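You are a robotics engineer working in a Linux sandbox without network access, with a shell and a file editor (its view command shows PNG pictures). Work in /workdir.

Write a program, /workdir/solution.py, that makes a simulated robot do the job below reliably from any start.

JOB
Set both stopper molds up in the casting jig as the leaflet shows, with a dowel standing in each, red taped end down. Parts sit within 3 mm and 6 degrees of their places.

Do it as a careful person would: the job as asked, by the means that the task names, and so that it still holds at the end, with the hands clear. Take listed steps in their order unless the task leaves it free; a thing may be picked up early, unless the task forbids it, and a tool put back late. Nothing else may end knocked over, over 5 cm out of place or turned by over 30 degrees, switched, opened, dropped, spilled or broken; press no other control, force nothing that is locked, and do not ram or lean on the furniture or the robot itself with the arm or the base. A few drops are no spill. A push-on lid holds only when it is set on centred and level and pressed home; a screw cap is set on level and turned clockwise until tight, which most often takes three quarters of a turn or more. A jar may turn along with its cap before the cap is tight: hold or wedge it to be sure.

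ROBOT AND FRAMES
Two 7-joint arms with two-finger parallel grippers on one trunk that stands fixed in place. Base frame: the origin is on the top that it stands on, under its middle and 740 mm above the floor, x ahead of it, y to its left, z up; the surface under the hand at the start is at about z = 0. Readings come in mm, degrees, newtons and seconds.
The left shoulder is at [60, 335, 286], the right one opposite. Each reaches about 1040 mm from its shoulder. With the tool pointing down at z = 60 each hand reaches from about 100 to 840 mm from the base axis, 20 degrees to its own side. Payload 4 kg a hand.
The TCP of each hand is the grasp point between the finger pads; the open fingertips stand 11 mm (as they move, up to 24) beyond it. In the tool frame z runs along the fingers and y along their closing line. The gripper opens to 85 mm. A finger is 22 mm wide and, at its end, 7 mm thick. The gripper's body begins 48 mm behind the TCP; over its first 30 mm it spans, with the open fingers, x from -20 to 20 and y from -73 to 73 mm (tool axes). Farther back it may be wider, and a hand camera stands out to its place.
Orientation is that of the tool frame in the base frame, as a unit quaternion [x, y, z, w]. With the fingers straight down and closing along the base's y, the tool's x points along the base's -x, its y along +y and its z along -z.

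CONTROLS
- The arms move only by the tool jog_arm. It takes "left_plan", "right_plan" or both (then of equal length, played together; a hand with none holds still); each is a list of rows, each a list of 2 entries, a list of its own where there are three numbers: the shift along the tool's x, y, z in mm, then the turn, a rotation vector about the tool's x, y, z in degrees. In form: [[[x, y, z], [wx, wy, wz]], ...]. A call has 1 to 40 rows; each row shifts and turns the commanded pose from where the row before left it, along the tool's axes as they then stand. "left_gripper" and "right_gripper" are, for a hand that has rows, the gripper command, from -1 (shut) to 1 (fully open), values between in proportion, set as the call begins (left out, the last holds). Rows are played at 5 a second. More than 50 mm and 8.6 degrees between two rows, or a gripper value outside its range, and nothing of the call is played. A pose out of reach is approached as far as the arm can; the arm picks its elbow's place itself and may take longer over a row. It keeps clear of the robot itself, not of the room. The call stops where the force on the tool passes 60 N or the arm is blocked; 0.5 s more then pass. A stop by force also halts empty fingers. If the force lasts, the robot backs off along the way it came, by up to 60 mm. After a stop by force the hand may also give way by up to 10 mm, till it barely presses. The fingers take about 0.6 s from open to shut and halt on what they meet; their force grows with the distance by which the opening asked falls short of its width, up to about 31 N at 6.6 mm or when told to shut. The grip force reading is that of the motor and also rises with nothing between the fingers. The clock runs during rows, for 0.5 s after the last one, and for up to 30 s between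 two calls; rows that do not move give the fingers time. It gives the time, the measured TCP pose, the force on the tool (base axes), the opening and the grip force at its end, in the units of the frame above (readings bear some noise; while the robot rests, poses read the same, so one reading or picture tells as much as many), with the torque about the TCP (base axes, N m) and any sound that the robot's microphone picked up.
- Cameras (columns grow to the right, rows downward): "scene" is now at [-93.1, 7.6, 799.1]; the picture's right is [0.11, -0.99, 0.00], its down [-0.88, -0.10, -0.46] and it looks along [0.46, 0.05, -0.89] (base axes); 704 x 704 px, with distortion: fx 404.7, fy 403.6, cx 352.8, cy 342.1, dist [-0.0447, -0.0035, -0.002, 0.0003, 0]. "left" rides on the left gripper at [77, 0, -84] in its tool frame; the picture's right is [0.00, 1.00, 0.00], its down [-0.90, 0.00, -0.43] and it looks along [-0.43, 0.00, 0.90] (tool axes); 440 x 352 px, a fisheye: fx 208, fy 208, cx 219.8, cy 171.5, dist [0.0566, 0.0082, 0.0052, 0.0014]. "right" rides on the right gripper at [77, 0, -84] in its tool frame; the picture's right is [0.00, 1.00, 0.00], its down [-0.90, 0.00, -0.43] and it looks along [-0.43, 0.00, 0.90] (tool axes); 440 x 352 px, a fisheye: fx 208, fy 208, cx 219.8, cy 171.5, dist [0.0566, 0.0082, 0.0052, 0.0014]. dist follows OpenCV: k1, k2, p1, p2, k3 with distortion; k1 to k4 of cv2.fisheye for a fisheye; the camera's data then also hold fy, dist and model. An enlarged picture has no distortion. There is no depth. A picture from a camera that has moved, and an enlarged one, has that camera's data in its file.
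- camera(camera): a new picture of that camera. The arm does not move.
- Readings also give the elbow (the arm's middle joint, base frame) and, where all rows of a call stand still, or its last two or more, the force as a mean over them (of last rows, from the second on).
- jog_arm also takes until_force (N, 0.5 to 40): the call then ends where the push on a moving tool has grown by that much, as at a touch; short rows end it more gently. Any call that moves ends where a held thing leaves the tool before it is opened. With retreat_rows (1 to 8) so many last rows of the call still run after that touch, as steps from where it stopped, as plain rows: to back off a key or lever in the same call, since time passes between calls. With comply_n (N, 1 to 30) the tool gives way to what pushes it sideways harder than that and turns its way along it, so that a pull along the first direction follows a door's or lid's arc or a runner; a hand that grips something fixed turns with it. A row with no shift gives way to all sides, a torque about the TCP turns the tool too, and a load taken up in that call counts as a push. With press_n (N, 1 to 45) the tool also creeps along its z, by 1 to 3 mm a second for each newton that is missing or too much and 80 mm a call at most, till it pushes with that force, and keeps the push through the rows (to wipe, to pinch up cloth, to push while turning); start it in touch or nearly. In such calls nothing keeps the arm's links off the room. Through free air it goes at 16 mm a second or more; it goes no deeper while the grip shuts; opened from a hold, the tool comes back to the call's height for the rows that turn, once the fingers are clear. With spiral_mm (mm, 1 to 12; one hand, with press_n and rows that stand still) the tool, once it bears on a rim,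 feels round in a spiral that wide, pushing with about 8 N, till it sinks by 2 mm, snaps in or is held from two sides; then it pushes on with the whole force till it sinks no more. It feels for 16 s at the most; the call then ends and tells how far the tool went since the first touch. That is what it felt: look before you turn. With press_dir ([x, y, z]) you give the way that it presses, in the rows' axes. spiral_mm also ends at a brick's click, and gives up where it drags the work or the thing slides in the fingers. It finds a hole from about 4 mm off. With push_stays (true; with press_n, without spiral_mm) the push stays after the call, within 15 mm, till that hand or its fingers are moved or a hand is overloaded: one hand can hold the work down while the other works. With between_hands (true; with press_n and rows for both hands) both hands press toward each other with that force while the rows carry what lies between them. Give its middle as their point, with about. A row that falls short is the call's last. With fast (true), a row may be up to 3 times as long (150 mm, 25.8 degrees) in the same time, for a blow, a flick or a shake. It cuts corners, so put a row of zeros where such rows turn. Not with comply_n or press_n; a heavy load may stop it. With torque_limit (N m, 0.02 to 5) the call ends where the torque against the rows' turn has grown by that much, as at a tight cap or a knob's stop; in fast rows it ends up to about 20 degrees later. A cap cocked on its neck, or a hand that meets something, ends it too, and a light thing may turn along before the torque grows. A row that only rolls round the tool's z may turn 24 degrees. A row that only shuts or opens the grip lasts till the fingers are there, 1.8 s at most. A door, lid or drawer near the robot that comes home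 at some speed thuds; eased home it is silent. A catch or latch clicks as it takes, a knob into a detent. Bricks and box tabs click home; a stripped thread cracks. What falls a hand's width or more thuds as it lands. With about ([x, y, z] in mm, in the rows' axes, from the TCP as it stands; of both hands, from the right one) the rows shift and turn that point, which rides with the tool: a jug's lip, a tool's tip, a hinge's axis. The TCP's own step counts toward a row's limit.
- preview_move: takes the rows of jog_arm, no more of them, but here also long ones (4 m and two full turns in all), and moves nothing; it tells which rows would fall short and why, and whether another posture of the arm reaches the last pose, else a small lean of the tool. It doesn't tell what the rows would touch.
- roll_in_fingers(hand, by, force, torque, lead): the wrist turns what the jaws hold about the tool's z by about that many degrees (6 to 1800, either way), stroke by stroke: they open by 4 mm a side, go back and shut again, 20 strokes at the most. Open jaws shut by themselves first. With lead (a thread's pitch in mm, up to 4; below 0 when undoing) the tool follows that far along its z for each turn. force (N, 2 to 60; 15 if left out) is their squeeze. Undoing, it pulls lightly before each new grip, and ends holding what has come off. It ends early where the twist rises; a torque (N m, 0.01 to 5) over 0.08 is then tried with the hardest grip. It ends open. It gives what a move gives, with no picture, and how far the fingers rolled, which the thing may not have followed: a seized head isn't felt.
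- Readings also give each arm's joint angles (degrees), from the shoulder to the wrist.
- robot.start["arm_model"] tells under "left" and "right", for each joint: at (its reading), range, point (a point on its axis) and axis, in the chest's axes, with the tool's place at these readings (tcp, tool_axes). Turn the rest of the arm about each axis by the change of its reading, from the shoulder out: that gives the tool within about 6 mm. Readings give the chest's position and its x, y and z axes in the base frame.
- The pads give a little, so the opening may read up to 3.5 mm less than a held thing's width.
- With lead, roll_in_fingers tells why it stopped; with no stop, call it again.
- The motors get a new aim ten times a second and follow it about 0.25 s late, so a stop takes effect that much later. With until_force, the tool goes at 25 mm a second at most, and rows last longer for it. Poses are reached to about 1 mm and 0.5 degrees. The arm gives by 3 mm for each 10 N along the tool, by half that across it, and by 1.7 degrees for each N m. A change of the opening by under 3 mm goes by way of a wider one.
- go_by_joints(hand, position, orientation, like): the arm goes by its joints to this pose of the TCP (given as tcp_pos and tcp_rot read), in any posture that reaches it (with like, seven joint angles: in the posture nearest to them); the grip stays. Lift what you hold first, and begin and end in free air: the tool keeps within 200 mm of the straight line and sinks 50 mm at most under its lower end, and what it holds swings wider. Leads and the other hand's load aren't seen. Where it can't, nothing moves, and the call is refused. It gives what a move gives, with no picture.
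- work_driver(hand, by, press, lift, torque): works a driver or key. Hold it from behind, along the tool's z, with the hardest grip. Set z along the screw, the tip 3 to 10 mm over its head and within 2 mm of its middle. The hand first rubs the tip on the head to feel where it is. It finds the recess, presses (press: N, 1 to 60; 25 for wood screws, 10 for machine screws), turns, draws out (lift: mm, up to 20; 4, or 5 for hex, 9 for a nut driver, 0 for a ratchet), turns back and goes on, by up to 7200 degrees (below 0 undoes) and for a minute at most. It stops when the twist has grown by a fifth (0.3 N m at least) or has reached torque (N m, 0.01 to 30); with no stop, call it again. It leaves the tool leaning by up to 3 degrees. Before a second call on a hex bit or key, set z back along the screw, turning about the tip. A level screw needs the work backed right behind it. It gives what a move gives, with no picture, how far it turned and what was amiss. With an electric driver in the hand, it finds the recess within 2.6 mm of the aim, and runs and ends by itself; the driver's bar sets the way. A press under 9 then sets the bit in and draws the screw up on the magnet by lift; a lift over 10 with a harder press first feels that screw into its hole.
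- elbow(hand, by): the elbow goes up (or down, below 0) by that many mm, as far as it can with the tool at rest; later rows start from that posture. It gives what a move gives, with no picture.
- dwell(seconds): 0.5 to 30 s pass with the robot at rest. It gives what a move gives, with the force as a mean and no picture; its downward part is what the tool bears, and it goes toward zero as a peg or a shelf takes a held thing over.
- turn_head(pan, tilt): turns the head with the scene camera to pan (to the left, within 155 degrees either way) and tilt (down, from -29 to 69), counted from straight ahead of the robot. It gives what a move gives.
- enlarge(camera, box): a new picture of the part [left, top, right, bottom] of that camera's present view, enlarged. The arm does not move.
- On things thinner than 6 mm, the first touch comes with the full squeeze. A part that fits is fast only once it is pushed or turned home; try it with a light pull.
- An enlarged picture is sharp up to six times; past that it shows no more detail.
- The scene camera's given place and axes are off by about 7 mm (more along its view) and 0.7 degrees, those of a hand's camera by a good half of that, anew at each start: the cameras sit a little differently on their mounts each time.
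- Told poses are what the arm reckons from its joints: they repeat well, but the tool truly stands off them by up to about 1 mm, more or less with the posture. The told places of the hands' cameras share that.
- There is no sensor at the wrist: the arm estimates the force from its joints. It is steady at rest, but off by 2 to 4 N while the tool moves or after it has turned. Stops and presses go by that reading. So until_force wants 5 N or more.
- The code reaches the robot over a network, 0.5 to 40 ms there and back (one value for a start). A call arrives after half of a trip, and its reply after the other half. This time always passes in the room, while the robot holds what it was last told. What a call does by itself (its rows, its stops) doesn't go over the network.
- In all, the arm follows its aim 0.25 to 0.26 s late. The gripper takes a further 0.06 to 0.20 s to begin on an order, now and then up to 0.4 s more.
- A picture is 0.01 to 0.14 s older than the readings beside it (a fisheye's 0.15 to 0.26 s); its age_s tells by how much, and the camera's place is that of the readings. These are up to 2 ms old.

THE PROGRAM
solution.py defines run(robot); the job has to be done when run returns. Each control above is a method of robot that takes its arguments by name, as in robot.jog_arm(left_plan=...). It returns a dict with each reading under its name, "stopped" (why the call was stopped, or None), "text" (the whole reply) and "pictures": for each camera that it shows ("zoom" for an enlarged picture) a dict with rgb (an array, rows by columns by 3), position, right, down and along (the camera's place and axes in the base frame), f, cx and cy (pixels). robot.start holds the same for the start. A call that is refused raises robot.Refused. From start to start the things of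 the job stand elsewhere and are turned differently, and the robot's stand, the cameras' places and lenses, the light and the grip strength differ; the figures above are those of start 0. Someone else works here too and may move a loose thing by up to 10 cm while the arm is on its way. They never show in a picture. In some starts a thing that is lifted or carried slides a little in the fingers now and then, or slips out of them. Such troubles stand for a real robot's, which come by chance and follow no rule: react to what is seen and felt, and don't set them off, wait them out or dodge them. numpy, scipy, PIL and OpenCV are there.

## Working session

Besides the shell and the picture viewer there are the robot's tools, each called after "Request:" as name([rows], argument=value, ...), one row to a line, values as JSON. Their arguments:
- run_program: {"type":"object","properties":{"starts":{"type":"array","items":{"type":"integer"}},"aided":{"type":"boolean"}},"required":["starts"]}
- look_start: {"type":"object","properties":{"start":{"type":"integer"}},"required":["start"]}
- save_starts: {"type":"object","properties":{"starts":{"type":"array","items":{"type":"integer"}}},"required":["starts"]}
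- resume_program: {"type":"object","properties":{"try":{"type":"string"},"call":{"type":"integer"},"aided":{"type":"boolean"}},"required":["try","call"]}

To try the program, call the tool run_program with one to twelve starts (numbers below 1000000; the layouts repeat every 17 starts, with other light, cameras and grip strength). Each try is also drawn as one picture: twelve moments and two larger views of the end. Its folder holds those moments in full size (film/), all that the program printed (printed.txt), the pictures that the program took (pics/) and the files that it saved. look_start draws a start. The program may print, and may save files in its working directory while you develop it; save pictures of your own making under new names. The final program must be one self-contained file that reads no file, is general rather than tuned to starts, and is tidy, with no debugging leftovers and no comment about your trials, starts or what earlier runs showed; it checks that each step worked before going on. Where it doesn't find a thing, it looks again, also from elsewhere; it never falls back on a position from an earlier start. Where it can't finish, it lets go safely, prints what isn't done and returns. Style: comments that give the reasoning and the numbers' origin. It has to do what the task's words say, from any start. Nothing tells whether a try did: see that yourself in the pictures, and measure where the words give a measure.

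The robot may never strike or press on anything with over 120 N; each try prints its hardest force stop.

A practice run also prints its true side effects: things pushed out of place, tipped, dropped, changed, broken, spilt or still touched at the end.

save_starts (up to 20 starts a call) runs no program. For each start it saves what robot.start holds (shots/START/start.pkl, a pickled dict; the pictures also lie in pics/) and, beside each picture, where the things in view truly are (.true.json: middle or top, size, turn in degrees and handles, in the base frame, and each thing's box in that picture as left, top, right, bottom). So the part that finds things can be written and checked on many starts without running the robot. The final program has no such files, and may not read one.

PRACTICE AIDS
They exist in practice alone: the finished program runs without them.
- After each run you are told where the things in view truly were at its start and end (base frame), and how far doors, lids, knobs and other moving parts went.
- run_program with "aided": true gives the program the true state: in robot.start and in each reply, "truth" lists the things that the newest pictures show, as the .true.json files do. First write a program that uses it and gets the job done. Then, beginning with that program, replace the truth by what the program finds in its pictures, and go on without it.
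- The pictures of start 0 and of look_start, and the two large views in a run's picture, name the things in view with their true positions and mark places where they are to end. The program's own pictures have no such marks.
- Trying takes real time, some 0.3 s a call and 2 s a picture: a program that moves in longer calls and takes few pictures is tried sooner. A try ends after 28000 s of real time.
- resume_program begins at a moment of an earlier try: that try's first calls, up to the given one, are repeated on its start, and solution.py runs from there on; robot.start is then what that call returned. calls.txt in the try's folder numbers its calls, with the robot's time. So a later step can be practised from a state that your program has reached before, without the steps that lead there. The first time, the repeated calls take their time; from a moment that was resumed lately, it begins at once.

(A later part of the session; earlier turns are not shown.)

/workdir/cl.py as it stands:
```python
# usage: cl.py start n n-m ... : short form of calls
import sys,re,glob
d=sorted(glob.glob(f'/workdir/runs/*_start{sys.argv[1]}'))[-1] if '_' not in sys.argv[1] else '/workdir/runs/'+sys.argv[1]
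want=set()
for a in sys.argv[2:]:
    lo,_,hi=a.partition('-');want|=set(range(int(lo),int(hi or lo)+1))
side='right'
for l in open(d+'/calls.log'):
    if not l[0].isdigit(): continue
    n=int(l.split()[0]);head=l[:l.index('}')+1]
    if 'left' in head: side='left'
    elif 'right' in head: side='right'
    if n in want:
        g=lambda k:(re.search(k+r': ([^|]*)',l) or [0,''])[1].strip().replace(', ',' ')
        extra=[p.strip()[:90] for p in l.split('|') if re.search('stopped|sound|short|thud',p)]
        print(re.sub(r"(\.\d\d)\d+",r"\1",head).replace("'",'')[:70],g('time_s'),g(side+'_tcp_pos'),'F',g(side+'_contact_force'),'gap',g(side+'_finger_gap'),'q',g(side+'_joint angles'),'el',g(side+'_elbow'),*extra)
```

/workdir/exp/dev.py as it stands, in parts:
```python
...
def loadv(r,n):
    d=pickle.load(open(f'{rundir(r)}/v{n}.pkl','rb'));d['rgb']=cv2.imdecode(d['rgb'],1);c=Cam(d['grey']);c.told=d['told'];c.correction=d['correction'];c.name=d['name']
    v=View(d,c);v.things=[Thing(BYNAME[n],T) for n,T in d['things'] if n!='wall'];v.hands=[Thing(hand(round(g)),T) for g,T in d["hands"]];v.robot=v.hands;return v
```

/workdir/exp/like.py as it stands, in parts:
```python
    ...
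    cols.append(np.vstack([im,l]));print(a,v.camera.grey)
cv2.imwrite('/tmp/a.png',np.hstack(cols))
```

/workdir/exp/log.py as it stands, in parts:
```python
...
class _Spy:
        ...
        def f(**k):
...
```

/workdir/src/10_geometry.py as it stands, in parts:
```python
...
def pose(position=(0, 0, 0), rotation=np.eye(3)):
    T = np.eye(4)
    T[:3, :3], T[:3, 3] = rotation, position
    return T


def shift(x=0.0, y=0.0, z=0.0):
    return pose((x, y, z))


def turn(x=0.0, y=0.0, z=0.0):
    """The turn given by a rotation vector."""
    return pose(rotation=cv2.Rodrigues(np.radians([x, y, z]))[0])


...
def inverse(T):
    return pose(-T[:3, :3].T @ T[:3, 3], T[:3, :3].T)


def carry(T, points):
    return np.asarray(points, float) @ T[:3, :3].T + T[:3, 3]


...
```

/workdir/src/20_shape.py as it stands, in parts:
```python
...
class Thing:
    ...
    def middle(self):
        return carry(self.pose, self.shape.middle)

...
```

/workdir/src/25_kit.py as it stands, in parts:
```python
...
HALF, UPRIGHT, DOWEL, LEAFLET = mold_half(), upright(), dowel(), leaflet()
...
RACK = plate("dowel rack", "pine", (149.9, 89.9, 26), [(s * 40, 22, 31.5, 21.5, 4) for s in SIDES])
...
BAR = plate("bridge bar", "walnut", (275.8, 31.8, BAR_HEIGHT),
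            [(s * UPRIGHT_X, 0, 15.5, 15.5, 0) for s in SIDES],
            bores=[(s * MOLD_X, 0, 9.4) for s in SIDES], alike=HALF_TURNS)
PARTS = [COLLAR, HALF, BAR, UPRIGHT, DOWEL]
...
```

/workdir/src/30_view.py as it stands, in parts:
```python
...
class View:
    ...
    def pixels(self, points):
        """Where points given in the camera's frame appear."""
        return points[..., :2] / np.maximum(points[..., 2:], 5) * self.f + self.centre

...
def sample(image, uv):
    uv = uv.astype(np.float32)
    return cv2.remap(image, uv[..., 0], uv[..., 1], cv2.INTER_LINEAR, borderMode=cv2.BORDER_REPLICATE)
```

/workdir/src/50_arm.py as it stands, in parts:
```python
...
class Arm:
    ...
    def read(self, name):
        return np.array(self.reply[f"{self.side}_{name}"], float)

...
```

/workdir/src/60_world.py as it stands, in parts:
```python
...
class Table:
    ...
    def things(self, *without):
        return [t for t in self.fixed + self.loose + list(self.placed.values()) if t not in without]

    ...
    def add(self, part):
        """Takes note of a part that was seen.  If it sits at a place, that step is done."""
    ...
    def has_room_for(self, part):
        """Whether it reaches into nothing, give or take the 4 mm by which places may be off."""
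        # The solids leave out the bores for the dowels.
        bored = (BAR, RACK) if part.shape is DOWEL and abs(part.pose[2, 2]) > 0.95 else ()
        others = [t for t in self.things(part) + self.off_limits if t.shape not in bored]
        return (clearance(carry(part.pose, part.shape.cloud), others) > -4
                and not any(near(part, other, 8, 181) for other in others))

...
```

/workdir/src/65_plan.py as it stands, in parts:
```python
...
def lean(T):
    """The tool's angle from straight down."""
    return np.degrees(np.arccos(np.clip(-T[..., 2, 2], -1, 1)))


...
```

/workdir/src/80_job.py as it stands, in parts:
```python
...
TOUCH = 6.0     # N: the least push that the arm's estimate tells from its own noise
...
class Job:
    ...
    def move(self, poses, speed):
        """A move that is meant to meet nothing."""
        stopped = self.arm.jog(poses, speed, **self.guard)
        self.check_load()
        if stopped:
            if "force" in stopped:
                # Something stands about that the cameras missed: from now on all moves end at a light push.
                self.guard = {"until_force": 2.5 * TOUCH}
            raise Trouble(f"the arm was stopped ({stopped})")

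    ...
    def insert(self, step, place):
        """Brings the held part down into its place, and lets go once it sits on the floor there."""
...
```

```bash
cd /workdir && cat src/45_find.py
```

```text
# ---------------------------------------------------------------------------
# Finding things in pictures.
# ---------------------------------------------------------------------------

DOUBTFUL = 0.3      # the most that a pixel counts for when something else may have given it its colour

# How far a thing may be from where it is thought to be (3 shifts, 3 turns).
LYING_FLAT = (5, 5, 0.7, 0.2, 0.2, 5)
ANYHOW = (3, 3, 2, 2, 2, 3)
# What is left of a camera's error after calibration; the arms are true to about 1 mm.
CAMERA_ERROR = (1, 1, 1, 0.25, 0.25, 0.3)


def colour_evidence(view, colour, others):
    """For each pixel, from 1 (a thing of that colour shows here) to -1 (none can be here)."""
    def showing(colours, margin):
        return grown(view.mask([t for t in others + view.robot if t.shape.colour in colours]), margin)

    evidence = 2 * view.likeness(colour) - 1
    if colour in WOODS:
        distinct = cv2.GaussianBlur(view.hue_within(*WOODS[colour]).clip(-1, 1), (0, 0), 1.2)
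        # A dowel is made of pine, and does not stand out from it.
        on_wood = distinct * (colour != "dowel")
        evidence = np.minimum(evidence, np.where(showing(WOODS, 2), on_wood, distinct.clip(DOUBTFUL)))
    # The leaflets show all the parts' colours.
    evidence = np.where(showing(["paper"], 2), evidence.clip(None, DOUBTFUL), evidence)
    # What lies behind a known thing is not ruled out, only less likely than what can be seen.
    evidence = np.where(showing(COLOURS, 0), evidence.clip(-0.2), evidence)
    taken = [colour, None] + ["dowel"] * (colour in ("red", "walnut"))
    return np.where(showing(taken, 1), -0.1, evidence).astype(np.float32)


def patches(view, shape, mask):
    """The patches in the mask that may be of the shape, the largest first: (pixels, centre, radius)."""
    count, labels, stats, centres = cv2.connectedComponentsWithStats(mask.astype(np.uint8))
    spots = view.at_height(np.nan_to_num(centres), 0)
    areas = stats[:, cv2.CC_STAT_AREA] * (norm(spots - view.pose[:3, 3], axis=1) / view.f) ** 2
    # Most of a thing may be hidden: a third of its smallest face is enough to look into.
    least = max(np.prod(np.sort(shape.size)[:2]) / 3, 100)
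    for k in sorted(range(1, count), key=lambda k: -areas[k]):
        if areas[k] > least and (shape is LEAFLET or WORK_AREA.distance(spots[k]) < 0):
            yield labels == k, centres[k], stats[k, 2:4].max() / 2


@functools.lru_cache(maxsize=None)
def attitudes(shape):
    """Each way of resting at each heading, in steps that move the ends by a third of the width.

    Only a part may have fallen over, and a leaflet faces the robot.
    """
    step = np.clip(np.degrees(0.66 * np.median(shape.size) / shape.size.max()), 2, 9)
    found = []
    for rest in shape.rests if shape in PARTS else shape.rests[:1]:
        same_again = sum(np.allclose((rest @ s)[2, :3], rest[2, :3]) for s in shape.symmetries)
        found += [turn(z=yaw) @ rest for yaw in np.arange(0, 360 / same_again, step)]
    return [T for T in found if shape is not LEAFLET or T[0, 1] > 0.5]


def match_outlines(view, shape, poses, evidence, uv, reach):
    """Slides each pose over what lies within `reach` pixels of uv: (score, thing), the best first.

    Picture and outline are both cast on the table from the camera's place, since there an
    outline keeps its form when the thing is shifted.
    """
    eye, spot, cell = view.pose[:3, 3], view.at_height(uv, 0), np.median(shape.size) / 14
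    pixels_per_cell = cell * view.f / norm(spot - eye)

    def cast(points, z=0.0):
        return eye + (points - eye) * (eye[2] - z) / np.maximum(eye[2] - points[..., 2:], eye[2] / 3)

    def over(point, T):
        return Thing(shape, shift(*cast(point, carry(T, shape.middle)[2])[:2]) @ T)

    half = int(max(np.abs(cast(over(spot, T).points) - spot).max() for T in poses) / cell) + 2
    room = int(reach / pixels_per_cell) + half // 2
    steps = np.arange(-half - room, half + room + 1) * cell
    grid = carry(inverse(view.pose), spot + np.dstack(np.meshgrid(steps, steps, [0])))
    window = sample(cv2.GaussianBlur(evidence, (0, 0), 0.4 * pixels_per_cell), view.pixels(grid))
    window[~view.shows(grid)] = -0.1
    found = []
    for T in poses:
        # Drawn twice as large and then halved, the outline gets soft edges.
        stamp, there = np.zeros((4 * half + 2,) * 2, np.float32), over(spot, T).pose
        for solid in shape.solids:
            outline = 2 * ((cast(carry(there, solid.points)) - spot)[:, :2] / cell + half) + 0.5
            cv2.fillConvexPoly(stamp, cv2.convexHull((outline * 16).astype(np.int32)), 1, shift=4)
        stamp = cv2.resize(stamp, None, fx=0.5, fy=0.5, interpolation=cv2.INTER_AREA)
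        _, score, _, at = cv2.minMaxLoc(cv2.matchTemplate(window, stamp, cv2.TM_CCORR))
        found.append((score, over(spot + cell * np.r_[np.array(at) - room, 0], T)))
    return sorted(found, key=lambda entry: -entry[0])


def mismatch(thing, other):
    """Distance and angle between two poses of one shape, at their least over its symmetries."""
    if isinstance(thing.shape, Rod):
        angle = np.degrees(np.arccos(np.clip(thing.pose[:3, 2] @ other.pose[:3, 2], -1, 1)))
    else:
        angle = min(apart(thing.pose @ s, other.pose)[1] for s in thing.shape.symmetries)
    return norm(thing.middle - other.middle), angle


def aligned(thing, like):
    """Of the poses that are all the same for the thing's shape, the one most like the other thing's."""
    return min((thing.pose @ s for s in thing.shape.symmetries), key=lambda T: apart(T, like.pose)[1])


def near(thing, other, mm, degrees):
    return thing.shape is other.shape and bool(np.all(np.less(mismatch(thing, other), (mm, degrees))))


def guess(view, shape, others):
    """For each patch of the shape's colour that nothing known explains, the poses that might.

    The patch that the shape fits best comes first.
    """
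    evidence = colour_evidence(view, shape.colour, others)
    poses, found = attitudes(shape), []
    unexplained = evidence > 0.5
    for _ in range(16):
        patch, uv, radius = next(patches(view, shape, unexplained), [None] * 3)
        if patch is None:
            break
        best = match_outlines(view, shape, poses[::2], evidence, uv, radius)[0][1]
        # Perspective changes across the picture, so the match is made again round the first find.
        uv = view.pixels(carry(inverse(view.pose), best.middle))
        matches = match_outlines(view, shape, poses, evidence, uv, 0)
        covered = view.mask([matches[0][1]]) > 0
        score = evidence[covered].sum()
        if score < 0.2 * covered.sum() or not unexplained[covered].any():
            unexplained &= ~patch
            continue
        distinct = [matches[0][1]]
        for other_score, thing in matches:
            if other_score > 0.8 * matches[0][0] and all(mismatch(thing, d)[1] > 20 for d in distinct[:10]):
                distinct.append(thing)
        spilt = (unexplained & grown(covered, 4) & ~grown(covered, 1)).sum()
        found.append(((score - 2 * spilt) / covered.sum(), distinct[:10]))
        evidence[covered] = evidence[covered].clip(None, 0)
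        unexplained &= ~grown(covered, 2)
    return [things for _, things in sorted(found, key=lambda entry: -entry[0])]


def guess_anyhow(views, shape, spot, others):
    """Poses near the spot, leaning any way, in which the shape lies within its colour in all the views.

    Many poses drawn by chance climb uphill, and the worse half is dropped again and again.
    """
    rng = np.random.default_rng(0)
    model = shape.cloud[rng.choice(len(shape.cloud), 90)] - shape.middle
    if shape is DOWEL:
        model = corners([0], [0], np.linspace(0, DOWEL_LENGTH, 60)) - shape.middle
    taped = ((model[:, 2] + shape.middle[2] < TAPE_LENGTH) & (shape is DOWEL)).astype(int)
    sharp = [np.dstack([colour_evidence(view, c, others) for c in (shape.colour, "red")]) for view in views]

    def lookup(maps, points, layer):
        found = []
        for view, evidence in zip(views, maps):
            local = carry(inverse(view.pose), points)
            u, v = np.moveaxis(view.pixels(local).round().clip(0, view.size - 1).astype(int), -1, 0)
            found.append(np.where(view.shows(local), evidence[v, u, layer], -0.1))
        return np.mean(found, axis=0)

    # Each pose begins with one of its points at a place that has the colour in most views.
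    grid = spot * [1, 1, 0] + corners(range(-150, 151, 4), range(-150, 151, 4), range(2, 160, 4))
    votes = lookup(sharp, grid, taped.max())
    if votes.max() < 0.4:
        return []
    seeds, count = grid[votes > 0.7 * votes.max()], 3200
    turns = Rotation.random(count, rng).as_matrix()
    anchors = rng.choice(model[taped == taped.max()], count)
    middles = rng.choice(seeds, count) - np.einsum("nij,nj->ni", turns, anchors)

    # The lines of sight through such places have to pass through the box that holds the shape.
    eyes = np.repeat([view.pose[:3, 3] for view in views], 30, axis=0)
    rays = unit(rng.choice(seeds, len(eyes)) - eyes)

    def merit(maps, turns, middles):
        points = middles[:, None] + model @ turns.transpose(0, 2, 1)
        pace = 1 / (rays @ turns + 1e-9)
        midway, half = (middles[:, None] - eyes) @ turns * pace, np.abs(pace) * shape.size / 2
        missed = ((midway - half).max(2) - (midway + half).min(2)).clip(0, 15) / 15
        sunk = -(points[..., 2].min(1) + 1).clip(None, 0)
        return lookup(maps, points, taped).mean(1) - missed.mean(1) - 0.05 * sunk

    for stride in np.geomspace(7, 1, 6):
        maps = [cv2.GaussianBlur(evidence, (0, 0), 0.5 * stride * view.f / norm(spot - view.pose[:3, 3]))
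                for view, evidence in zip(views, sharp)]
        merits = merit(maps, turns, middles)
        for _ in range(30):
            steps = rng.normal(size=(2, len(turns), 3)) * stride * rng.random((2, len(turns), 1))
            tried = (turns @ Rotation.from_rotvec(steps[0] * 2 / (shape.size.sum() - shape.size)).as_matrix(),
                     middles + steps[1])
            gain = merit(maps, *tried) - merits
            turns[gain > 0], middles[gain > 0] = tried[0][gain > 0], tried[1][gain > 0]
            merits += gain.clip(0)
        better = np.argsort(-merits)[:len(merits) // 2]
        turns, middles = turns[better], middles[better]
    distinct = []
    for R, middle in zip(turns, middles):
        thing = Thing(shape, pose(middle, R) @ shift(*-shape.middle))
        if not any(near(thing, other, 5, 12) for other in distinct):
            distinct.append(thing)
    return distinct[:10]


def look_alikes(thing):
    """The thing turned by quarter turns in each way that leaves its outline much the same."""
    shape, found = thing.shape, [thing]
    for R in Rotation.create_group("O").as_matrix():
        other = Thing(shape, thing.pose @ pose(shape.middle, R) @ shift(*-shape.middle))
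        if np.all(np.abs(R) @ shape.size < 1.65 * shape.size) and not any(near(other, f, 1, 1) for f in found):
            found.append(other)
    return found[1:]


@dataclass
class Sighting:
    thing: Thing
    quality: float      # 0 to 1: how much of its outline lies on edges
    filled: float       # 0 to 1: how much of what should show of it has its colour
    evidence: float
    scene: list         # (view, the thing as that camera sees it, what may hide it)
    mistakable: bool = False    # whether it would look much the same some other way round

    @property
    def merit(self):
        """Evidence alone would favour a wrong pose that shows more edges than the right one."""
        return max(self.evidence, 0) * self.quality ** 2 * self.filled

    @property
    def likely(self):
        """Enough for a thing that is expected there: seen at a slant, faces mirror other colours."""
        return self.quality > 0.55 and self.filled > 0.6

    @property
    def good(self):
        return self.quality > 0.68 and self.filled > 0.76

    @property
    def sure(self):
        return self.quality > 0.8 and self.filled > 0.85 and not self.mistakable


def best_of(sightings):
    return max(sightings, key=lambda sighting: sighting.merit)


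def best_three(sightings):
    return sorted(sightings, key=lambda sighting: -sighting.merit)[:3]


def points_in_view(view, thing, others):
    """Those of the points spread over the thing that lie in the picture and behind nothing else."""
    points = carry(thing.pose, thing.shape.cloud)
    points = points[view.shows(carry(inverse(view.pose), points))]
    return points[~hidden(view, points, in_front(view, thing, others), 0.3)]


def shows_most(view, thing, others, share=0.6):
    return len(points_in_view(view, thing, others)) > share * len(thing.shape.cloud)


def filled(scene):
    """How much of what should show of the thing has its colour, in the view where that is most.

    A dowel that shows no red where its tape should be gets no more than 0.7.
    """
    shares, taped = [], [np.ones(2)]
    for view, thing, others in scene:
        points = points_in_view(view, thing, others)
        u, v = view.pixels(carry(inverse(view.pose), points)).round().astype(int).T
        inner = cv2.erode(view.mask([thing]), None)[v, u] > 0
        shares.append((view.likeness(thing.shape.colour)[v, u][inner] > 0.4).sum() / (inner.sum() + 2))
        if thing.shape is DOWEL:
            tape = np.abs(carry(inverse(thing.pose), points)[:, 2] - TAPE_LENGTH / 2) < TAPE_LENGTH / 2 - 4
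            # Next to wood the tape turns orange, but stays 10 degrees redder than the dowel.
            taped.append(view.hue_within(-40, 25)[v, u][inner & tape] > 0)
    return float(min(max(shares), 0.7 + 0.5 * np.concatenate(taped).mean()))


def explained(scene):
    """How much of the edges that show on the thing are edges of its shape."""
    met = [np.ones(20)]
    for view, thing, others in scene:
        uv = np.argwhere(view.edges & grown(view.mask([thing]), 2))[:, ::-1]
        eye = view.pose[:3, 3]
        uv = uv[~hidden(view, eye + view.rays(uv) * norm(thing.middle - eye), in_front(view, thing, others), 1)]
        points, _ = visible_samples(view, thing, others, spacing=2)
        drawn = view.pixels(carry(inverse(view.pose) @ thing.pose, points))
        met.append(cKDTree(drawn).query(uv)[0] < 3)
    return np.concatenate(met).mean()


def refine(views, thing, others, spread, reach, anchors=()):
    """Fits the thing to the pictures; spread is how far it may be off, reach how far to look for edges.

    Each camera is a little off in its own way.  Anchors, things whose poses are known and which
    show in the same pictures, take that error out.
    """
    with_errors = len(views) > 1 or len(anchors) > 0
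    centre = shift(*thing.middle)

    def scene(x):
        entries = []
        for view, error in zip(views, x[6:].reshape(-1, 6) if with_errors else [np.zeros(6)]):
            E = centre @ nudge(error) @ inverse(centre)
            shown = [Thing(t.shape, E @ t.pose) for t in (thing.moved(x[:6]), *anchors)]
            entries += [(view, t, others + [s for s in shown if s is not t]) for t in shown]
        return entries

    fit = fit_edges(scene, np.r_[spread, CAMERA_ERROR * len(views) * with_errors], np.geomspace(reach, 0.6, 3))
    own = slice(None, None, 1 + len(anchors))
    fitted = scene(fit.x)[own]
    # A near view has no more say than any other that shows a fair piece of the outline.
    say = 40 / np.maximum(fit.outline[own], 40)
    quality = say @ fit.met[own] / max(say @ fit.outline[own], 20)
    return Sighting(thing.moved(fit.x[:6]), quality, filled(fitted), fit.evidence[own].sum(), fitted)
```

```bash
cd /workdir && cat exp/sim.py | head -80; cat exp/t_plan.py; python cl.py 61 819-826 | cut -c1-250
```

```text
# offline Job from a saved view
exec(open('/workdir/exp/dev.py').read())
exec(open('/workdir/exp/log.py').read().split('_LOG =')[0]+'def _fmt'+open('/workdir/exp/log.py').read().split('def _fmt')[1].split('def log')[0])
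def log(*a): print(*map(_fmt,a))
class Fake:
    class Refused(Exception): pass
    def __init__(s,st): s.start=pickle.load(open(f'/workdir/shots/{st%17}/start.pkl','rb'))
def set_arm(a,T,gap=85):
    q=a.linkage.postures(T)[0];r=dict(a.reply);s=a.side
    r.update({s+'_tcp_pos':T[:3,3],s+'_tcp_rot':Rotation.from_matrix(T[:3,:3]).as_quat(),s+'_finger_gap':gap,s+'_joint angles':q,s+'_elbow':a.linkage.frames(q)[0][:3,3]})
    a.note(r);a.aim=a.tcp;a.opening=gap
def job_of(st,things):
    job=Job(Fake(st));t=job.table
    t.jig=[x for x in things if x.shape is JIG][0];t.rack=next((x for x in things if x.shape is RACK),None)
    t.fixed+=[x for x in things if x.shape not in GRIPS and x.shape is not TRUNK]
    t.off_limits=[Thing(s,t.jig.pose) for s in SURROUNDINGS]
    for x in things:
        if x.shape in GRIPS: t.add(x)
    for a in job.arms: set_arm(a,a.rest)
    return job
def job_at(r,n):
    v=loadv(r,n);return job_of(int(rundir(r).split('start')[-1]),v.things)
def job_true(st):
    th=json.load(open(f'/workdir/shots/{st%17}/pics/000_scene.true.json'))['things']
    L=[Thing(LEAFLET,shift(*t['centre'][:2])@turn(z=t['yaw'])@shift(y=-75)) for t in th if t['name']=='leaflet']
    T=truth(st);j=T[-2].pose
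    return job_of(st,T+L+[Thing(LEAFLET,shift(j[0,3]+185,j[1,3]-632)@turn(z=-90))])
# dry run of plans and routes on all layouts
exec(open('/workdir/exp/sim.py').read())
for st in map(int,sys.argv[1:]):
    job=job_true(st);t=job.table;P=job.planner;out=[];t0=time.time();cur=None
    def go(a,T,load=None):
        r=next(P.routes(a,T,load),None)
        if r is None: out.append(f'\n   NOWAY {a.side} {_fmt(a.aim)}->{_fmt(T)}\n')
        set_arm(a,T,a.gap)
    n=0
    while t.to_do() and n<20:
        n+=1;step=t.to_do()[0];c=job.choose(step)
        if not c: out.append('NONE');break
        p=c;direct=near(Thing(p.part.shape,p.goal),t.place(step),1,1);a=p.arm
        if job.arm not in(None,a): go(job.arm,job.arm.rest)
        job.arm=a;set_arm(a,a.aim,p.opening);G,E=p.ends
        looks=[G@shift(z=-b) for b in(140,105) if t.reaches(a,G@shift(z=-b)) and t.room(hand(p.opening).cloud,[G@shift(z=-b)],p.part)>5]
        go(a,(looks+[G@shift(z=-70)])[0])
        t.loose.remove(p.part);set_arm(a,shift(*p.lift)@G,p.grasp.width);load=Thing(p.part.shape,inverse(p.grasp.tool))
        go(a,shift(z=step.clear+25+.07*step.shape.size[0] if direct else 40)@E,load)
        t.add(Thing(p.part.shape,p.goal));set_arm(a,E@shift(z=-70),p.grasp.width+10)
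        out.append(f"{a.side[0]}{'' if direct else '*'}{p.cost:.0f}"+(f"(w{p.grasp.width:.0f} {lean(G):.0f}/{lean(E):.0f})" if p.cost>4.5 else ''))
    print(st,*out,f'{time.time()-t0:.0f}s',flush=True)
819 enlarge {camera: left, box: [185, 16, 258, 260]}   F  gap  q  el 
820 jog_arm {left_plan: 1, left_gripper: -0.34, until_force: 6.0} 1593.5 [135.5 -227.4 26.4] F [-0.3 -0.3 0.7] gap 27.7 q [71.0 45.4 -12.2 113.9 -18.7 -8.6 31.9] el [163.1 50.0 581.8]
821 jog_arm {left_plan: 1, left_gripper: -1.0} 1594.6 [136.6 -227.4 26.9] F [-0.2 -1.0 1.7] gap 7.9 q [70.8 45.3 -12.3 113.9 -18.6 -8.6 31.9] el [163.0 50.1 583.2]
822 jog_arm {left_plan: 6, left_gripper: -1.0} 1596.3 [136.2 -207.3 61.1] F [0.9 -0.1 -1.1] gap 7.9 q [70.2 39.3 -12.1 117.2 -18.8 -5.8 31.5] el [155.3 82.0 612.0]
823 jog_arm {left_plan: 8, left_gripper: -1.0, until_force: 6.0} 1621.0 [135.9 -207.8 26.6] F [0.5 0.0 2.1] gap 7.9 q [68.1 44.7 -15.3 117.5 -21.5 -11.6 36.0] el [175.0 58.0 586.1] stopped in row 8 (left hand): the force on the tool changed by as muc
824 jog_arm {left_plan: 1, left_gripper: np.float64(-0.57)} 1622.4 [135.9 -207.8 26.6] F [0.3 -0.5 1.4] gap 17.5 q [68.1 44.8 -15.3 117.5 -21.5 -11.6 36.0] el [175.0 58.0 586.1]
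825 jog_arm {left_plan: 8, left_gripper: np.float64(-0.57)} 1624.5 [135.7 -172.5 87.9] F [0.2 0.7 -0.8] gap 17.5 q [67.1 33.4 -14.6 122.8 -22.2 -5.4 35.3] el [155.0 120.0 638.0]
826 preview_move {left_plan: 10}   F  gap  q  el 
```

```bash
cd /workdir && cat > /tmp/e.py <<'EOF'
import sys; sys.path.insert(0,'/workdir'); from sub import *
sub('src/60_world.py','''        # The solids leave out the bores for the dowels.
        bored = (BAR, RACK) if part.shape is DOWEL and abs(part.pose[2, 2]) > 0.95 else ()
        others = [t for t in self.things(part) + self.off_limits if t.shape not in bored]
''','''        # The solids leave out the bores, in which a dowel may stand or lean.
        bored = (BAR, RACK) if part.shape is DOWEL and abs(part.pose[2, 2]) > 0.7 else ()
        others = [t for t in self.things(part) if t.shape not in bored] + self.off_limits * (part.shape in PARTS)
''')
sub('src/80_job.py','''            if "force" in stopped:
''','''            if "force" in stopped or norm(self.arm.read("contact_force")) > 2.5 * TOUCH:
''')
EOF
python /tmp/e.py; cat src/10_geometry.py src/20_shape.py
```

```text
# ---------------------------------------------------------------------------
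# Geometry.  Poses are 4x4 matrices; lengths are in mm and angles in degrees.
# ---------------------------------------------------------------------------

def pose(position=(0, 0, 0), rotation=np.eye(3)):
    T = np.eye(4)
    T[:3, :3], T[:3, 3] = rotation, position
    return T


def shift(x=0.0, y=0.0, z=0.0):
    return pose((x, y, z))


def turn(x=0.0, y=0.0, z=0.0):
    """The turn given by a rotation vector."""
    return pose(rotation=cv2.Rodrigues(np.radians([x, y, z]))[0])


def nudge(v):
    """The pose made of the shift v[:3] and the turn v[3:]."""
    return shift(*v[:3]) @ turn(*v[3:6])


def inverse(T):
    return pose(-T[:3, :3].T @ T[:3, 3], T[:3, :3].T)


def carry(T, points):
    return np.asarray(points, float) @ T[:3, :3].T + T[:3, 3]


def rotvec(T):
    return Rotation.from_matrix(T[:3, :3]).as_rotvec(degrees=True)


def moved(T, v):
    """T shifted by v[:3] and turned by v[3:] about its own origin, both in the outer axes."""
    return pose(T[:3, 3] + v[:3], turn(*v[3:6])[:3, :3] @ T[:3, :3])


def difference(A, B):
    """The v for which moved(B, v) is A."""
    return np.r_[A[:3, 3] - B[:3, 3], rotvec(A @ inverse(B))]


def apart(A, B):
    """Distance and angle between two poses."""
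    v = difference(A, B)
    return norm(v[:3]), norm(v[3:])


def between(poses, mm=25.0, degrees=8.0):
    """The poses after the first, with so many between them that no step is larger than that."""
    found = []
    for begin, goal in zip(poses, poses[1:]):
        way = difference(goal, begin)
        count = int(max(norm(way[:3]) / mm, norm(way[3:]) / degrees)) + 1
        found += [moved(begin, way * k / count) for k in range(1, count + 1)]
    return found


def unit(v):
    return v / np.maximum(norm(v, axis=-1, keepdims=True), 1e-9)


def heading(v):
    return np.degrees(np.arctan2(v[1], v[0]))


def wrap(angle):
    return (angle + 180) % 360 - 180


def corners(xs, ys, zs):
    return np.array(list(itertools.product(xs, ys, zs)), float)


class Solid:
    """A convex body, given by its corner points."""

    def __init__(self, points):
        self.points = np.asarray(points, float)
        planes = np.unique(ConvexHull(self.points).equations.round(5), axis=0)
        self.normals, self.offsets = planes[:, :3], planes[:, 3]

    def distance(self, points):
        """How far points lie outside (below 0: inside); near a corner it errs on the short side."""
        return (points @ self.normals.T + self.offsets).max(-1)

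    def hides(self, points, eye, grow):
        """Whether the body, grown by so much, stands between each point and the eye."""
        outside = points @ self.normals.T + self.offsets - grow
        rate = (eye - points) @ self.normals.T
        rate[np.abs(rate) < 1e-9] = 1e-9
        crossing = -outside / rate
        enters = np.where(rate < 0, crossing, 0).max(1).clip(0)
        leaves = np.where(rate > 0, crossing, 1).min(1).clip(None, 1)
        return enters < leaves


def block(xs, ys, zs):
    return Solid(corners(xs, ys, zs))


# ---------------------------------------------------------------------------
# The shapes of the kit.  Each has its origin in the middle of its underside,
# x along its length and z up.
# ---------------------------------------------------------------------------

class Shape:
    """Convex solids for hiding and touching, and the edges that a camera can see."""

    def __init__(self, name, colour, solids, edges, alike=()):
        self.name, self.colour, self.solids = name, colour, solids
        self.edges = np.array(edges, float)
        self.points = np.vstack([s.points for s in solids])
        self.size = np.ptp(self.points, axis=0)
        self.middle = self.points.min(0) + self.size / 2
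        # The turns about its middle after which the shape is the same as before.
        self.symmetries = [np.eye(4)] + [shift(*self.middle) @ turn(*v) @ shift(*-self.middle)
                                         for v in alike]

    def edges_seen_from(self, eye):
        return self.edges

    def solids_seen_from(self, eye):
        """A hand's camera does not see its own housing."""
        return [s for s in self.solids if s.distance(eye) > 8]

    def hides(self, points, eye, grow):
        return np.any([s.hides(points, eye, grow) for s in self.solids_seen_from(eye)], axis=0)

    def cloud(self):
        """Points at most 5 mm apart all over the shape, for checks of clearance."""
        found = []
        for solid in self.solids:
            spans = zip(solid.points.min(0), solid.points.max(0))
            grid = corners(*[np.linspace(a, b, int((b - a) / 5) + 2) for a, b in spans])
            depth = solid.distance(grid)
            found += [grid[(depth < 0.1) & (depth > -3)], solid.points]
        found = np.vstack(found)
        return found[np.unique((found / 2.5).round(), axis=0, return_index=True)[1]]

    def rests(self):
        """The different ways in which it can lie on a level top, with its middle over the origin.

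        The first is the right way up.  Nothing stays standing that is over 7 times as high as wide.
        """
        found = []
        for v in ((0, 0), (90, 0), (-90, 0), (0, 90), (0, -90), (180, 0)):
            size = np.abs(carry(turn(*v), self.size))
            known = [(other @ s)[2, :3] for other in found for s in self.symmetries]
            if size[2] < 7 * size[:2].min() and not any(np.allclose(turn(*v)[2, :3], k) for k in known):
                found.append(shift(z=size[2] / 2) @ turn(*v) @ shift(*-self.middle))
        return found


class Rod(Shape):
    """A round shape: its two long edges lie where the line of sight grazes it."""

    def cloud(self):
        return np.vstack([arc(self.size[0] / 2, z, angles=range(0, 360, 60))
                          for z in np.arange(0, self.size[2] + 1, 5)])

    def edges_seen_from(self, eye):
        radius = self.size[0] / 2
        graze = np.arccos(min(1, radius / norm(eye[:2])))
        angles = np.arctan2(eye[1], eye[0]) + np.array([-graze, graze])
        sides = [corners([radius * np.cos(a)], [radius * np.sin(a)], [0, self.size[2]]) for a in angles]
        return np.concatenate([self.edges, sides])


@dataclass(eq=False)
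class Thing:
    """A shape at a pose in the base frame."""
    shape: Shape
    pose: np.ndarray

    @property
    def middle(self):
        return carry(self.pose, self.shape.middle)

    @property
    def points(self):
        return carry(self.pose, self.shape.points)

    @property
    def length_axis(self):
        return self.pose[:3, np.argmax(self.shape.size)]

    def moved(self, v):
        """Shifted by v[:3], and turned by v[3:] about its middle."""
        return Thing(self.shape, moved(self.pose @ shift(*self.shape.middle), v) @ shift(*-self.shape.middle))


def ring(xs, ys, z):
    return np.array([[xs[0], ys[0], z], [xs[1], ys[0], z], [xs[1], ys[1], z], [xs[0], ys[1], z]], float)


def span(width, middle=0.0):
    return middle - width / 2, middle + width / 2


def arc(radius, z, x=0.0, y=0.0, angles=range(0, 360, 20)):
    a = np.radians(angles)
    return np.c_[x + radius * np.cos(a), y + radius * np.sin(a), np.full(len(a), z)]


def chain(points):
    return list(zip(points[:-1], points[1:]))


def loop(points):
    return list(zip(points, np.roll(points, -1, axis=0)))


def tube(*rings):
    """The edges round each ring and from each ring to the next."""
    return [e for r in rings for e in loop(r)] + [e for a, b in chain(rings) for e in zip(a, b)]


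def plate(name, colour, size, recesses, bores=(), alike=()):
    """A block with a row of recesses (x, y, length, width, floor height) and bores (x, y, diameter)."""
    xs, ys, zs = span(size[0]), span(size[1]), (0, size[2])
    edges = tube(*[ring(xs, ys, z) for z in zs])
    solids, begin = [], xs[0]
    for x, y, length, width, floor in sorted(recesses):
        along, across = span(length, x), span(width, y)
        edges += tube(ring(along, across, floor), ring(along, across, size[2]))
        solids.append(block((begin, along[0]), ys, zs))
        # The side walls reach 1 mm into their neighbours, so that no sight passes between them.
        wide = span(length + 2, x)
        solids += [block(wide, (ys[0], across[0]), zs), block(wide, (across[1], ys[1]), zs)]
        if floor:
            solids.append(block(wide, ys, (0, floor)))
        begin = along[1]
    solids.append(block((begin, xs[1]), ys, zs))
    edges += [e for x, y, diameter in bores for z in zs for e in loop(arc(diameter / 2, z, x, y))]
    return Shape(name, colour, solids, edges, alike)
```

```bash
cd /workdir && cat src/30_view.py src/40_fit.py
```

```text
# ---------------------------------------------------------------------------
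# Pictures.
# ---------------------------------------------------------------------------

# Hue (from, to; degrees) and least saturation of the materials, once the table is made grey:
# the measured ranges with some room.  The sheen on top faces is what sets the low saturations.
COLOURS = {
    "purple": (255, 335, 0.14),
    "blue": (205, 245, 0.35),
    "walnut": (-15, 34, 0.10),
    "oak": (18, 40, 0.25),
    "pine": (25, 52, 0.22),
    "dowel": (-20, 52, 0.17),
    "red": (-25, 18, 0.45),
    "not green": (-165, 70, 0.25),
}
# The woods lie close together (walnut 21, oak 30, pine 36), but keep within these narrower hues.
WOODS = {"walnut": (-15, 26.3), "oak": (26.3, 32.9), "pine": (31, 52), "dowel": (-20, 52)}


class View:
    """An enlarged picture, which has no distortion, with the camera that took it."""

    def __init__(self, picture, camera):
        self.camera = camera
        self.rgb = picture["rgb"].astype(np.float32)
        self.size = np.array(self.rgb.shape[1::-1])
        self.f, self.centre = picture["f"], np.array([picture["cx"], picture["cy"]])
        self.told = camera.told
        self.robot = [thing for arm in camera.arms for thing in arm.body()]     # as it stood then
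        self._likeness = {}

    @property
    def pose(self):
        return self.told @ self.camera.correction

    def pixels(self, points):
        """Where points given in the camera's frame appear."""
        return points[..., :2] / np.maximum(points[..., 2:], 5) * self.f + self.centre

    def shows(self, points, border=0):
        uv = self.pixels(points)
        return (points[..., 2] > 10) & ((uv >= border) & (uv <= self.size - 1 - border)).all(-1)

    def rays(self, uv):
        uv = (np.asarray(uv, float) - self.centre) / self.f
        return unit(np.concatenate([uv, np.ones(uv.shape[:-1] + (1,))], -1) @ self.pose[:3, :3].T)

    def at_height(self, uv, z):
        """The points of height z that lie behind these pixels."""
        rays, eye = self.rays(uv), self.pose[:3, 3]
        return eye + rays * (z - eye[2]) / np.minimum(rays[..., 2:], -0.01)

    def mask(self, things):
        """1 where the things appear."""
        mask = np.zeros(self.size[::-1], np.uint8)
        for thing in things:
            T = inverse(self.pose) @ thing.pose
            for solid in thing.shape.solids_seen_from(inverse(T)[:3, 3]):
                points = beyond(carry(T, solid.points), 20)
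                if len(points):
                    outline = cv2.convexHull((self.pixels(points) * 16).astype(np.int32))
                    cv2.fillConvexPoly(mask, outline, 1, shift=4)
        return mask

    def hsv(self):
        balanced = cv2.GaussianBlur(self.rgb, (0, 0), 0.8) * self.camera.grey.mean() / self.camera.grey
        return cv2.cvtColor(balanced.astype(np.float32), cv2.COLOR_RGB2HSV)

    def edges(self):
        """Lines one pixel wide, where the tone steps by about a tenth or more."""
        tone = cv2.GaussianBlur(120 * np.log(self.rgb / 40 + 1), (0, 0), 1.5)
        return cv2.Canny(tone.astype(np.uint8), 12, 24, L2gradient=True) > 0

    def hue_within(self, low, high):
        """By how many degrees each pixel's hue lies within that range."""
        return (high - low) / 2 - np.abs(wrap(self.hsv[..., 0] - (low + high) / 2))

    def likeness(self, colour):
        """For each pixel, 0 to 1: how much it looks like that material."""
        if colour not in self._likeness:
            _, saturation, value = np.moveaxis(self.hsv, 2, 0)
            if colour == "paper":
                # Paper is a third whiter than the table or more, and a light spot on the table a fifth.
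                # The opening takes out specks, and the closing fills in the print.
                white = ndimage.grey_closing(ndimage.grey_opening(value * (1 - saturation), 3), 25)
                likeness = (white / self.camera.grey.mean() - 1.2) * 10
            else:
                low, high, least = COLOURS[colour]
                within = self.hue_within(low, high)
                # Near black, grain alone looks saturated.
                saturation = saturation * value / (value + 8)
                likeness = (within / 8 + 0.5).clip(0, 1) * ((saturation / least - 1) * 2 + 0.5).clip(0, 1)
                # A face in shadow shows what it mirrors more than its own colour: it may be anything.
                likeness = np.maximum(likeness, 0.55 * (5.5 - 10 * value / self.camera.grey.mean()).clip(0, 1))
            self._likeness[colour] = likeness.clip(0, 1).astype(np.float32)
        return self._likeness[colour]


def beyond(points, depth):
    """Points that span what lies deeper than that of the convex body which the given ones span."""
    deep = points[:, 2] > depth
    if deep.all():
        return points
    a, b = points[deep, None], points[None, ~deep]
    cuts = a + (b - a) * (a[..., 2:] - depth) / (a[..., 2:] - b[..., 2:])
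    return np.r_[points[deep], cuts.reshape(-1, 3)]


def grown(mask, pixels):
    return cv2.dilate(mask.astype(np.uint8), np.ones((2 * pixels + 1,) * 2, np.uint8)) > 0


def sample(image, uv):
    uv = uv.astype(np.float32)
    return cv2.remap(image, uv[..., 0], uv[..., 1], cv2.INTER_LINEAR, borderMode=cv2.BORDER_REPLICATE)


# ---------------------------------------------------------------------------
# Fitting shapes to the edges in pictures.
# ---------------------------------------------------------------------------

def in_front(view, thing, others):
    """What may hide some of the thing, of the others and the robot, judged by the balls that hold them."""
    others = others + view.robot

    def ball(t):
        way, radius = t.middle - view.pose[:3, 3], norm(t.shape.size) / 2
        return unit(way), norm(way), radius, np.arcsin(radius / norm(way)) if radius < norm(way) else np.pi

    way, far, radius, angle = ball(thing)
    return [other for other, (w, f, r, a) in zip(others, map(ball, others))
            if f - r < far + radius and np.arccos(np.clip(w @ way, -1, 1)) < a + angle]


def hidden(view, points, others, grow):
    eye = view.pose[:3, 3]
    found = np.zeros(len(points), bool)
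    for other in others:
        B = inverse(other.pose)
        found |= other.shape.hides(carry(B, points), carry(B, eye), grow)
    return found


def visible_samples(view, thing, others, spacing):
    """Points (in the thing's frame) `spacing` pixels apart on its edges in view, and their directions."""
    T = inverse(view.pose) @ thing.pose
    eye = inverse(T)[:3, 3]
    edges = thing.shape.edges_seen_from(eye)
    edges = edges[(carry(T, edges)[..., 2] > 10).all(1)]
    ends = view.pixels(carry(T, edges))
    lengths = norm(ends[:, 1] - ends[:, 0], axis=1)
    along = np.arange(spacing / 2, lengths.sum(), spacing)
    index = np.searchsorted(np.cumsum(lengths), along)
    back = (np.cumsum(lengths)[index] - along) / lengths[index]
    ways = edges[index, 1] - edges[index, 0]
    points = edges[index, 1] - back[:, None] * ways
    keep = view.shows(carry(T, points), border=4)
    # An edge lies on its own shape, which is shrunk a little for the test; other things are grown,
    # since their places are less sure and their own edges would mislead.
    keep[keep] = ~thing.shape.hides(points[keep], eye, -0.15)
    keep[keep] = ~hidden(view, carry(thing.pose, points[keep]), in_front(view, thing, others), 0.3)
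    return points[keep], unit(ways[keep])


class EdgeSearch:
    """For each sample on a thing's edges: the picture's edges that lie across it, and their merit."""

    KEPT = 6

    def __init__(self, view, thing, others, reach_mm):
        self.view, self.to_camera = view, inverse(view.pose)
        points, ways = visible_samples(view, thing, others, spacing=5)
        self.count = min(len(points), 500)
        some = np.linspace(0, len(points) - 1, self.count).astype(int)
        self.points, self.weight = points[some], len(points) / max(self.count, 1)
        T = self.to_camera @ thing.pose
        self.uv = view.pixels(carry(T, self.points))
        tangent = unit(view.pixels(carry(T, self.points + 0.1 * ways[some])) - self.uv)
        self.normal = tangent[:, ::-1] * [1, -1]
        self.scale = view.f / carry(T, self.points)[:, 2]
        self.offsets, self.merits = np.zeros((2, self.count, self.KEPT))
        self.outline, self.distinct = np.zeros((2, self.count), bool)
        if self.count:
            reach = int(np.clip(reach_mm * np.median(self.scale), 4, 90)) + 3
            self._scan(thing, tangent, np.arange(-reach, reach + 1.0))

    def _scan(self, thing, tangent, steps):
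        lines = self.uv[:, None] + steps[:, None] * self.normal[:, None]
        strips = [lines + k * tangent[:, None] for k in range(-3, 4)]
        tone = np.mean([sample(self.view.rgb, s) for s in strips], axis=0)
        own = np.mean([sample(self.view.likeness(thing.shape.colour), s) for s in strips[1::2]], axis=0)
        slope = norm(ndimage.gaussian_filter1d(tone, 0.9, axis=1, order=1), axis=2)
        before, after = np.roll(slope, 1, 1), np.roll(slope, -1, 1)
        # Set against the brightness, an edge in shadow counts nearly as much as one in light.
        # Grain reaches about 0.01 on that scale; edges that are far stronger all count the same.
        strength = slope / (tone.mean(2) + 40)
        merit = strength ** 2 / (strength ** 2 + 0.03 ** 2) * ((slope >= before) & (slope > after))
        merit[:, :3] = merit[:, -3:] = 0
        mask = self.view.mask([thing]).astype(np.float32)
        inside = sample(mask, self.uv + np.multiply.outer([-1.5, 1.5, -3.5, 3.5], self.normal)) > 0.5
        self.outline = inside[0] != inside[1]
        # An edge just within the outline, as that of a chamfer, is lost in the outline's blur.
        self.distinct = self.outline | inside.all(0)
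        merit *= self.distinct[:, None]
        # The thing's colour has to lie on the side where the thing is, and rather not on the other.
        for covered, k in zip(inside, (3, -3)):
            beside = np.roll(own, k, 1)
            merit *= np.where(covered[:, None], 0.15 + 0.85 * beside, 1 - 0.6 * beside)
        fraction = (0.5 * (after - before) / np.maximum(2 * slope - before - after, 1e-9)).clip(-1, 1)
        best = np.argsort(-merit, axis=1)[:, :self.KEPT]
        self.offsets = np.take_along_axis(steps + fraction, best, 1)
        self.merits = np.take_along_axis(merit, best, 1)

    def displacement(self, thing):
        uv = self.view.pixels(carry(self.to_camera @ thing.pose, self.points))
        return ((uv - self.uv) * self.normal).sum(1)


@dataclass
class Fit:
    x: np.ndarray           # the parameters found
    # For each thing in each view:
    outline: np.ndarray     # the number of samples on its outline,
    met: np.ndarray         # how many of these lie on an edge,
    evidence: np.ndarray    # and how many of all its samples do, less what chance alone would give


def fit_edges(scene, spread, reaches, tries=24):
    """Finds the parameters x for which scene(x) matches the pictures best.

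    scene(x) lists (view, thing, things that may hide it).  spread is how far each parameter is
    likely to be from 0.  The search narrows over `reaches` (mm across an edge).
    """
    spread = np.asarray(spread, float)
    x = np.zeros(len(spread))
    for stage, reach in enumerate(reaches):
        searches = [EdgeSearch(*entry, reach) for entry in scene(x)]
        if not sum(s.count for s in searches):
            return Fit(x, *np.zeros((3, len(searches))))
        # Pixels across each edge for one spread of each parameter.
        J = np.transpose([np.concatenate([s.displacement(entry[1])
                                          for s, entry in zip(searches, scene(x + 0.01 * step))]) / 0.01
                          for step in np.diag(spread)])
        offsets, merits, scale = (np.concatenate([getattr(s, key) for s in searches])
                                  for key in ("offsets", "merits", "scale"))
        # Several beginnings, so that an edge does not settle for its neighbour.
        u = np.random.default_rng(0).normal(size=(1 if stage else tries, len(x)))
        u[0] = 0
        for share in np.geomspace(0.3, 0.02, 9):
            blur = np.maximum(share * reach * scale, 0.7)
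            for _ in range(2):
                misses = offsets - (u @ J.T)[..., None]
                pull = merits * np.exp(-0.5 * (misses / blur[:, None]) ** 2)
                total = pull.sum(2)
                # Neighbouring samples share their errors: four of them count as one.
                trust = 0.25 / ((total + 0.15) * blur ** 2)
                normal = (J.T * (trust * total)[:, None]) @ J + np.eye(len(x))
                gradient = (trust * (pull * misses).sum(2)) @ J - (u + x / spread)
                u += np.linalg.solve(normal, gradient[..., None])[..., 0]
        best = np.argmax(0.25 * np.log(total + 0.15).sum(1) - 0.5 * ((u + x / spread) ** 2).sum(1))
        x = x + u[best] * spread
    met = ((np.abs(misses[best]) < np.maximum(1.5, 0.4 * scale)[:, None]) * (merits / 0.3).clip(0, 1)).max(1)
    pieces = zip(searches, np.split(met, np.cumsum([s.count for s in searches])[:-1]))
    return Fit(x, *np.transpose([(s.outline.sum(), m[s.outline].sum(), s.weight * (m[s.distinct] - 0.35).sum())
                                 for s, m in pieces]))
```

```bash
cd /workdir && cat > /tmp/lf.py <<'EOF'
exec(open('/workdir/exp/sim.py').read())
import glob
tiles=[]
seen=set()
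for d in sorted(glob.glob('/workdir/runs/02[2-9]_*'),reverse=True):
    st=int(d.split('start')[-1])%17
    if st in seen: continue
    r=d.split('/')[-1]
    try:
        ns=sorted(int(f.split('/v')[-1][:-4]) for f in glob.glob(d+'/v*.pkl'))
        vs=[loadv(r,n) for n in ns if 38<n<48]
        v=[v for v in vs if v.camera.name=='scene' and any(t.shape is LEAFLET for t in v.things)]
        v=min(v,key=lambda v:abs(v.f-600))
    except Exception as e: print(r,e); continue
    L=min([t for t in v.things if t.shape is LEAFLET],key=lambda t:abs(t.middle[1]))
    g=np.dstack(np.meshgrid(np.arange(-210,210,1.2),np.arange(300,0,-1.2),[0]))
    uv=v.pixels(carry(inverse(v.pose)@L.pose@shift(z=3)@turn(x=60),g))
    im=sample(v.rgb,uv).astype(np.uint8).copy();cv2.putText(im,str(st),(5,20),0,.7,(255,0,0),2)
    seen.add(st);tiles.append(im)
while len(tiles)%5: tiles.append(tiles[0]*0)
cv2.imwrite('/tmp/a.png',np.vstack([np.hstack(tiles[i:i+5]) for i in range(0,len(tiles),5)])[...,::-1]);print(sorted(seen))
EOF
python /tmp/lf.py 2>&1 | tail
```

```text
023_start13 min() iterable argument is empty
[0, 1, 2, 3, 4, 5, 6, 7, 8, 9, 10, 11, 12, 14, 15, 16]
```

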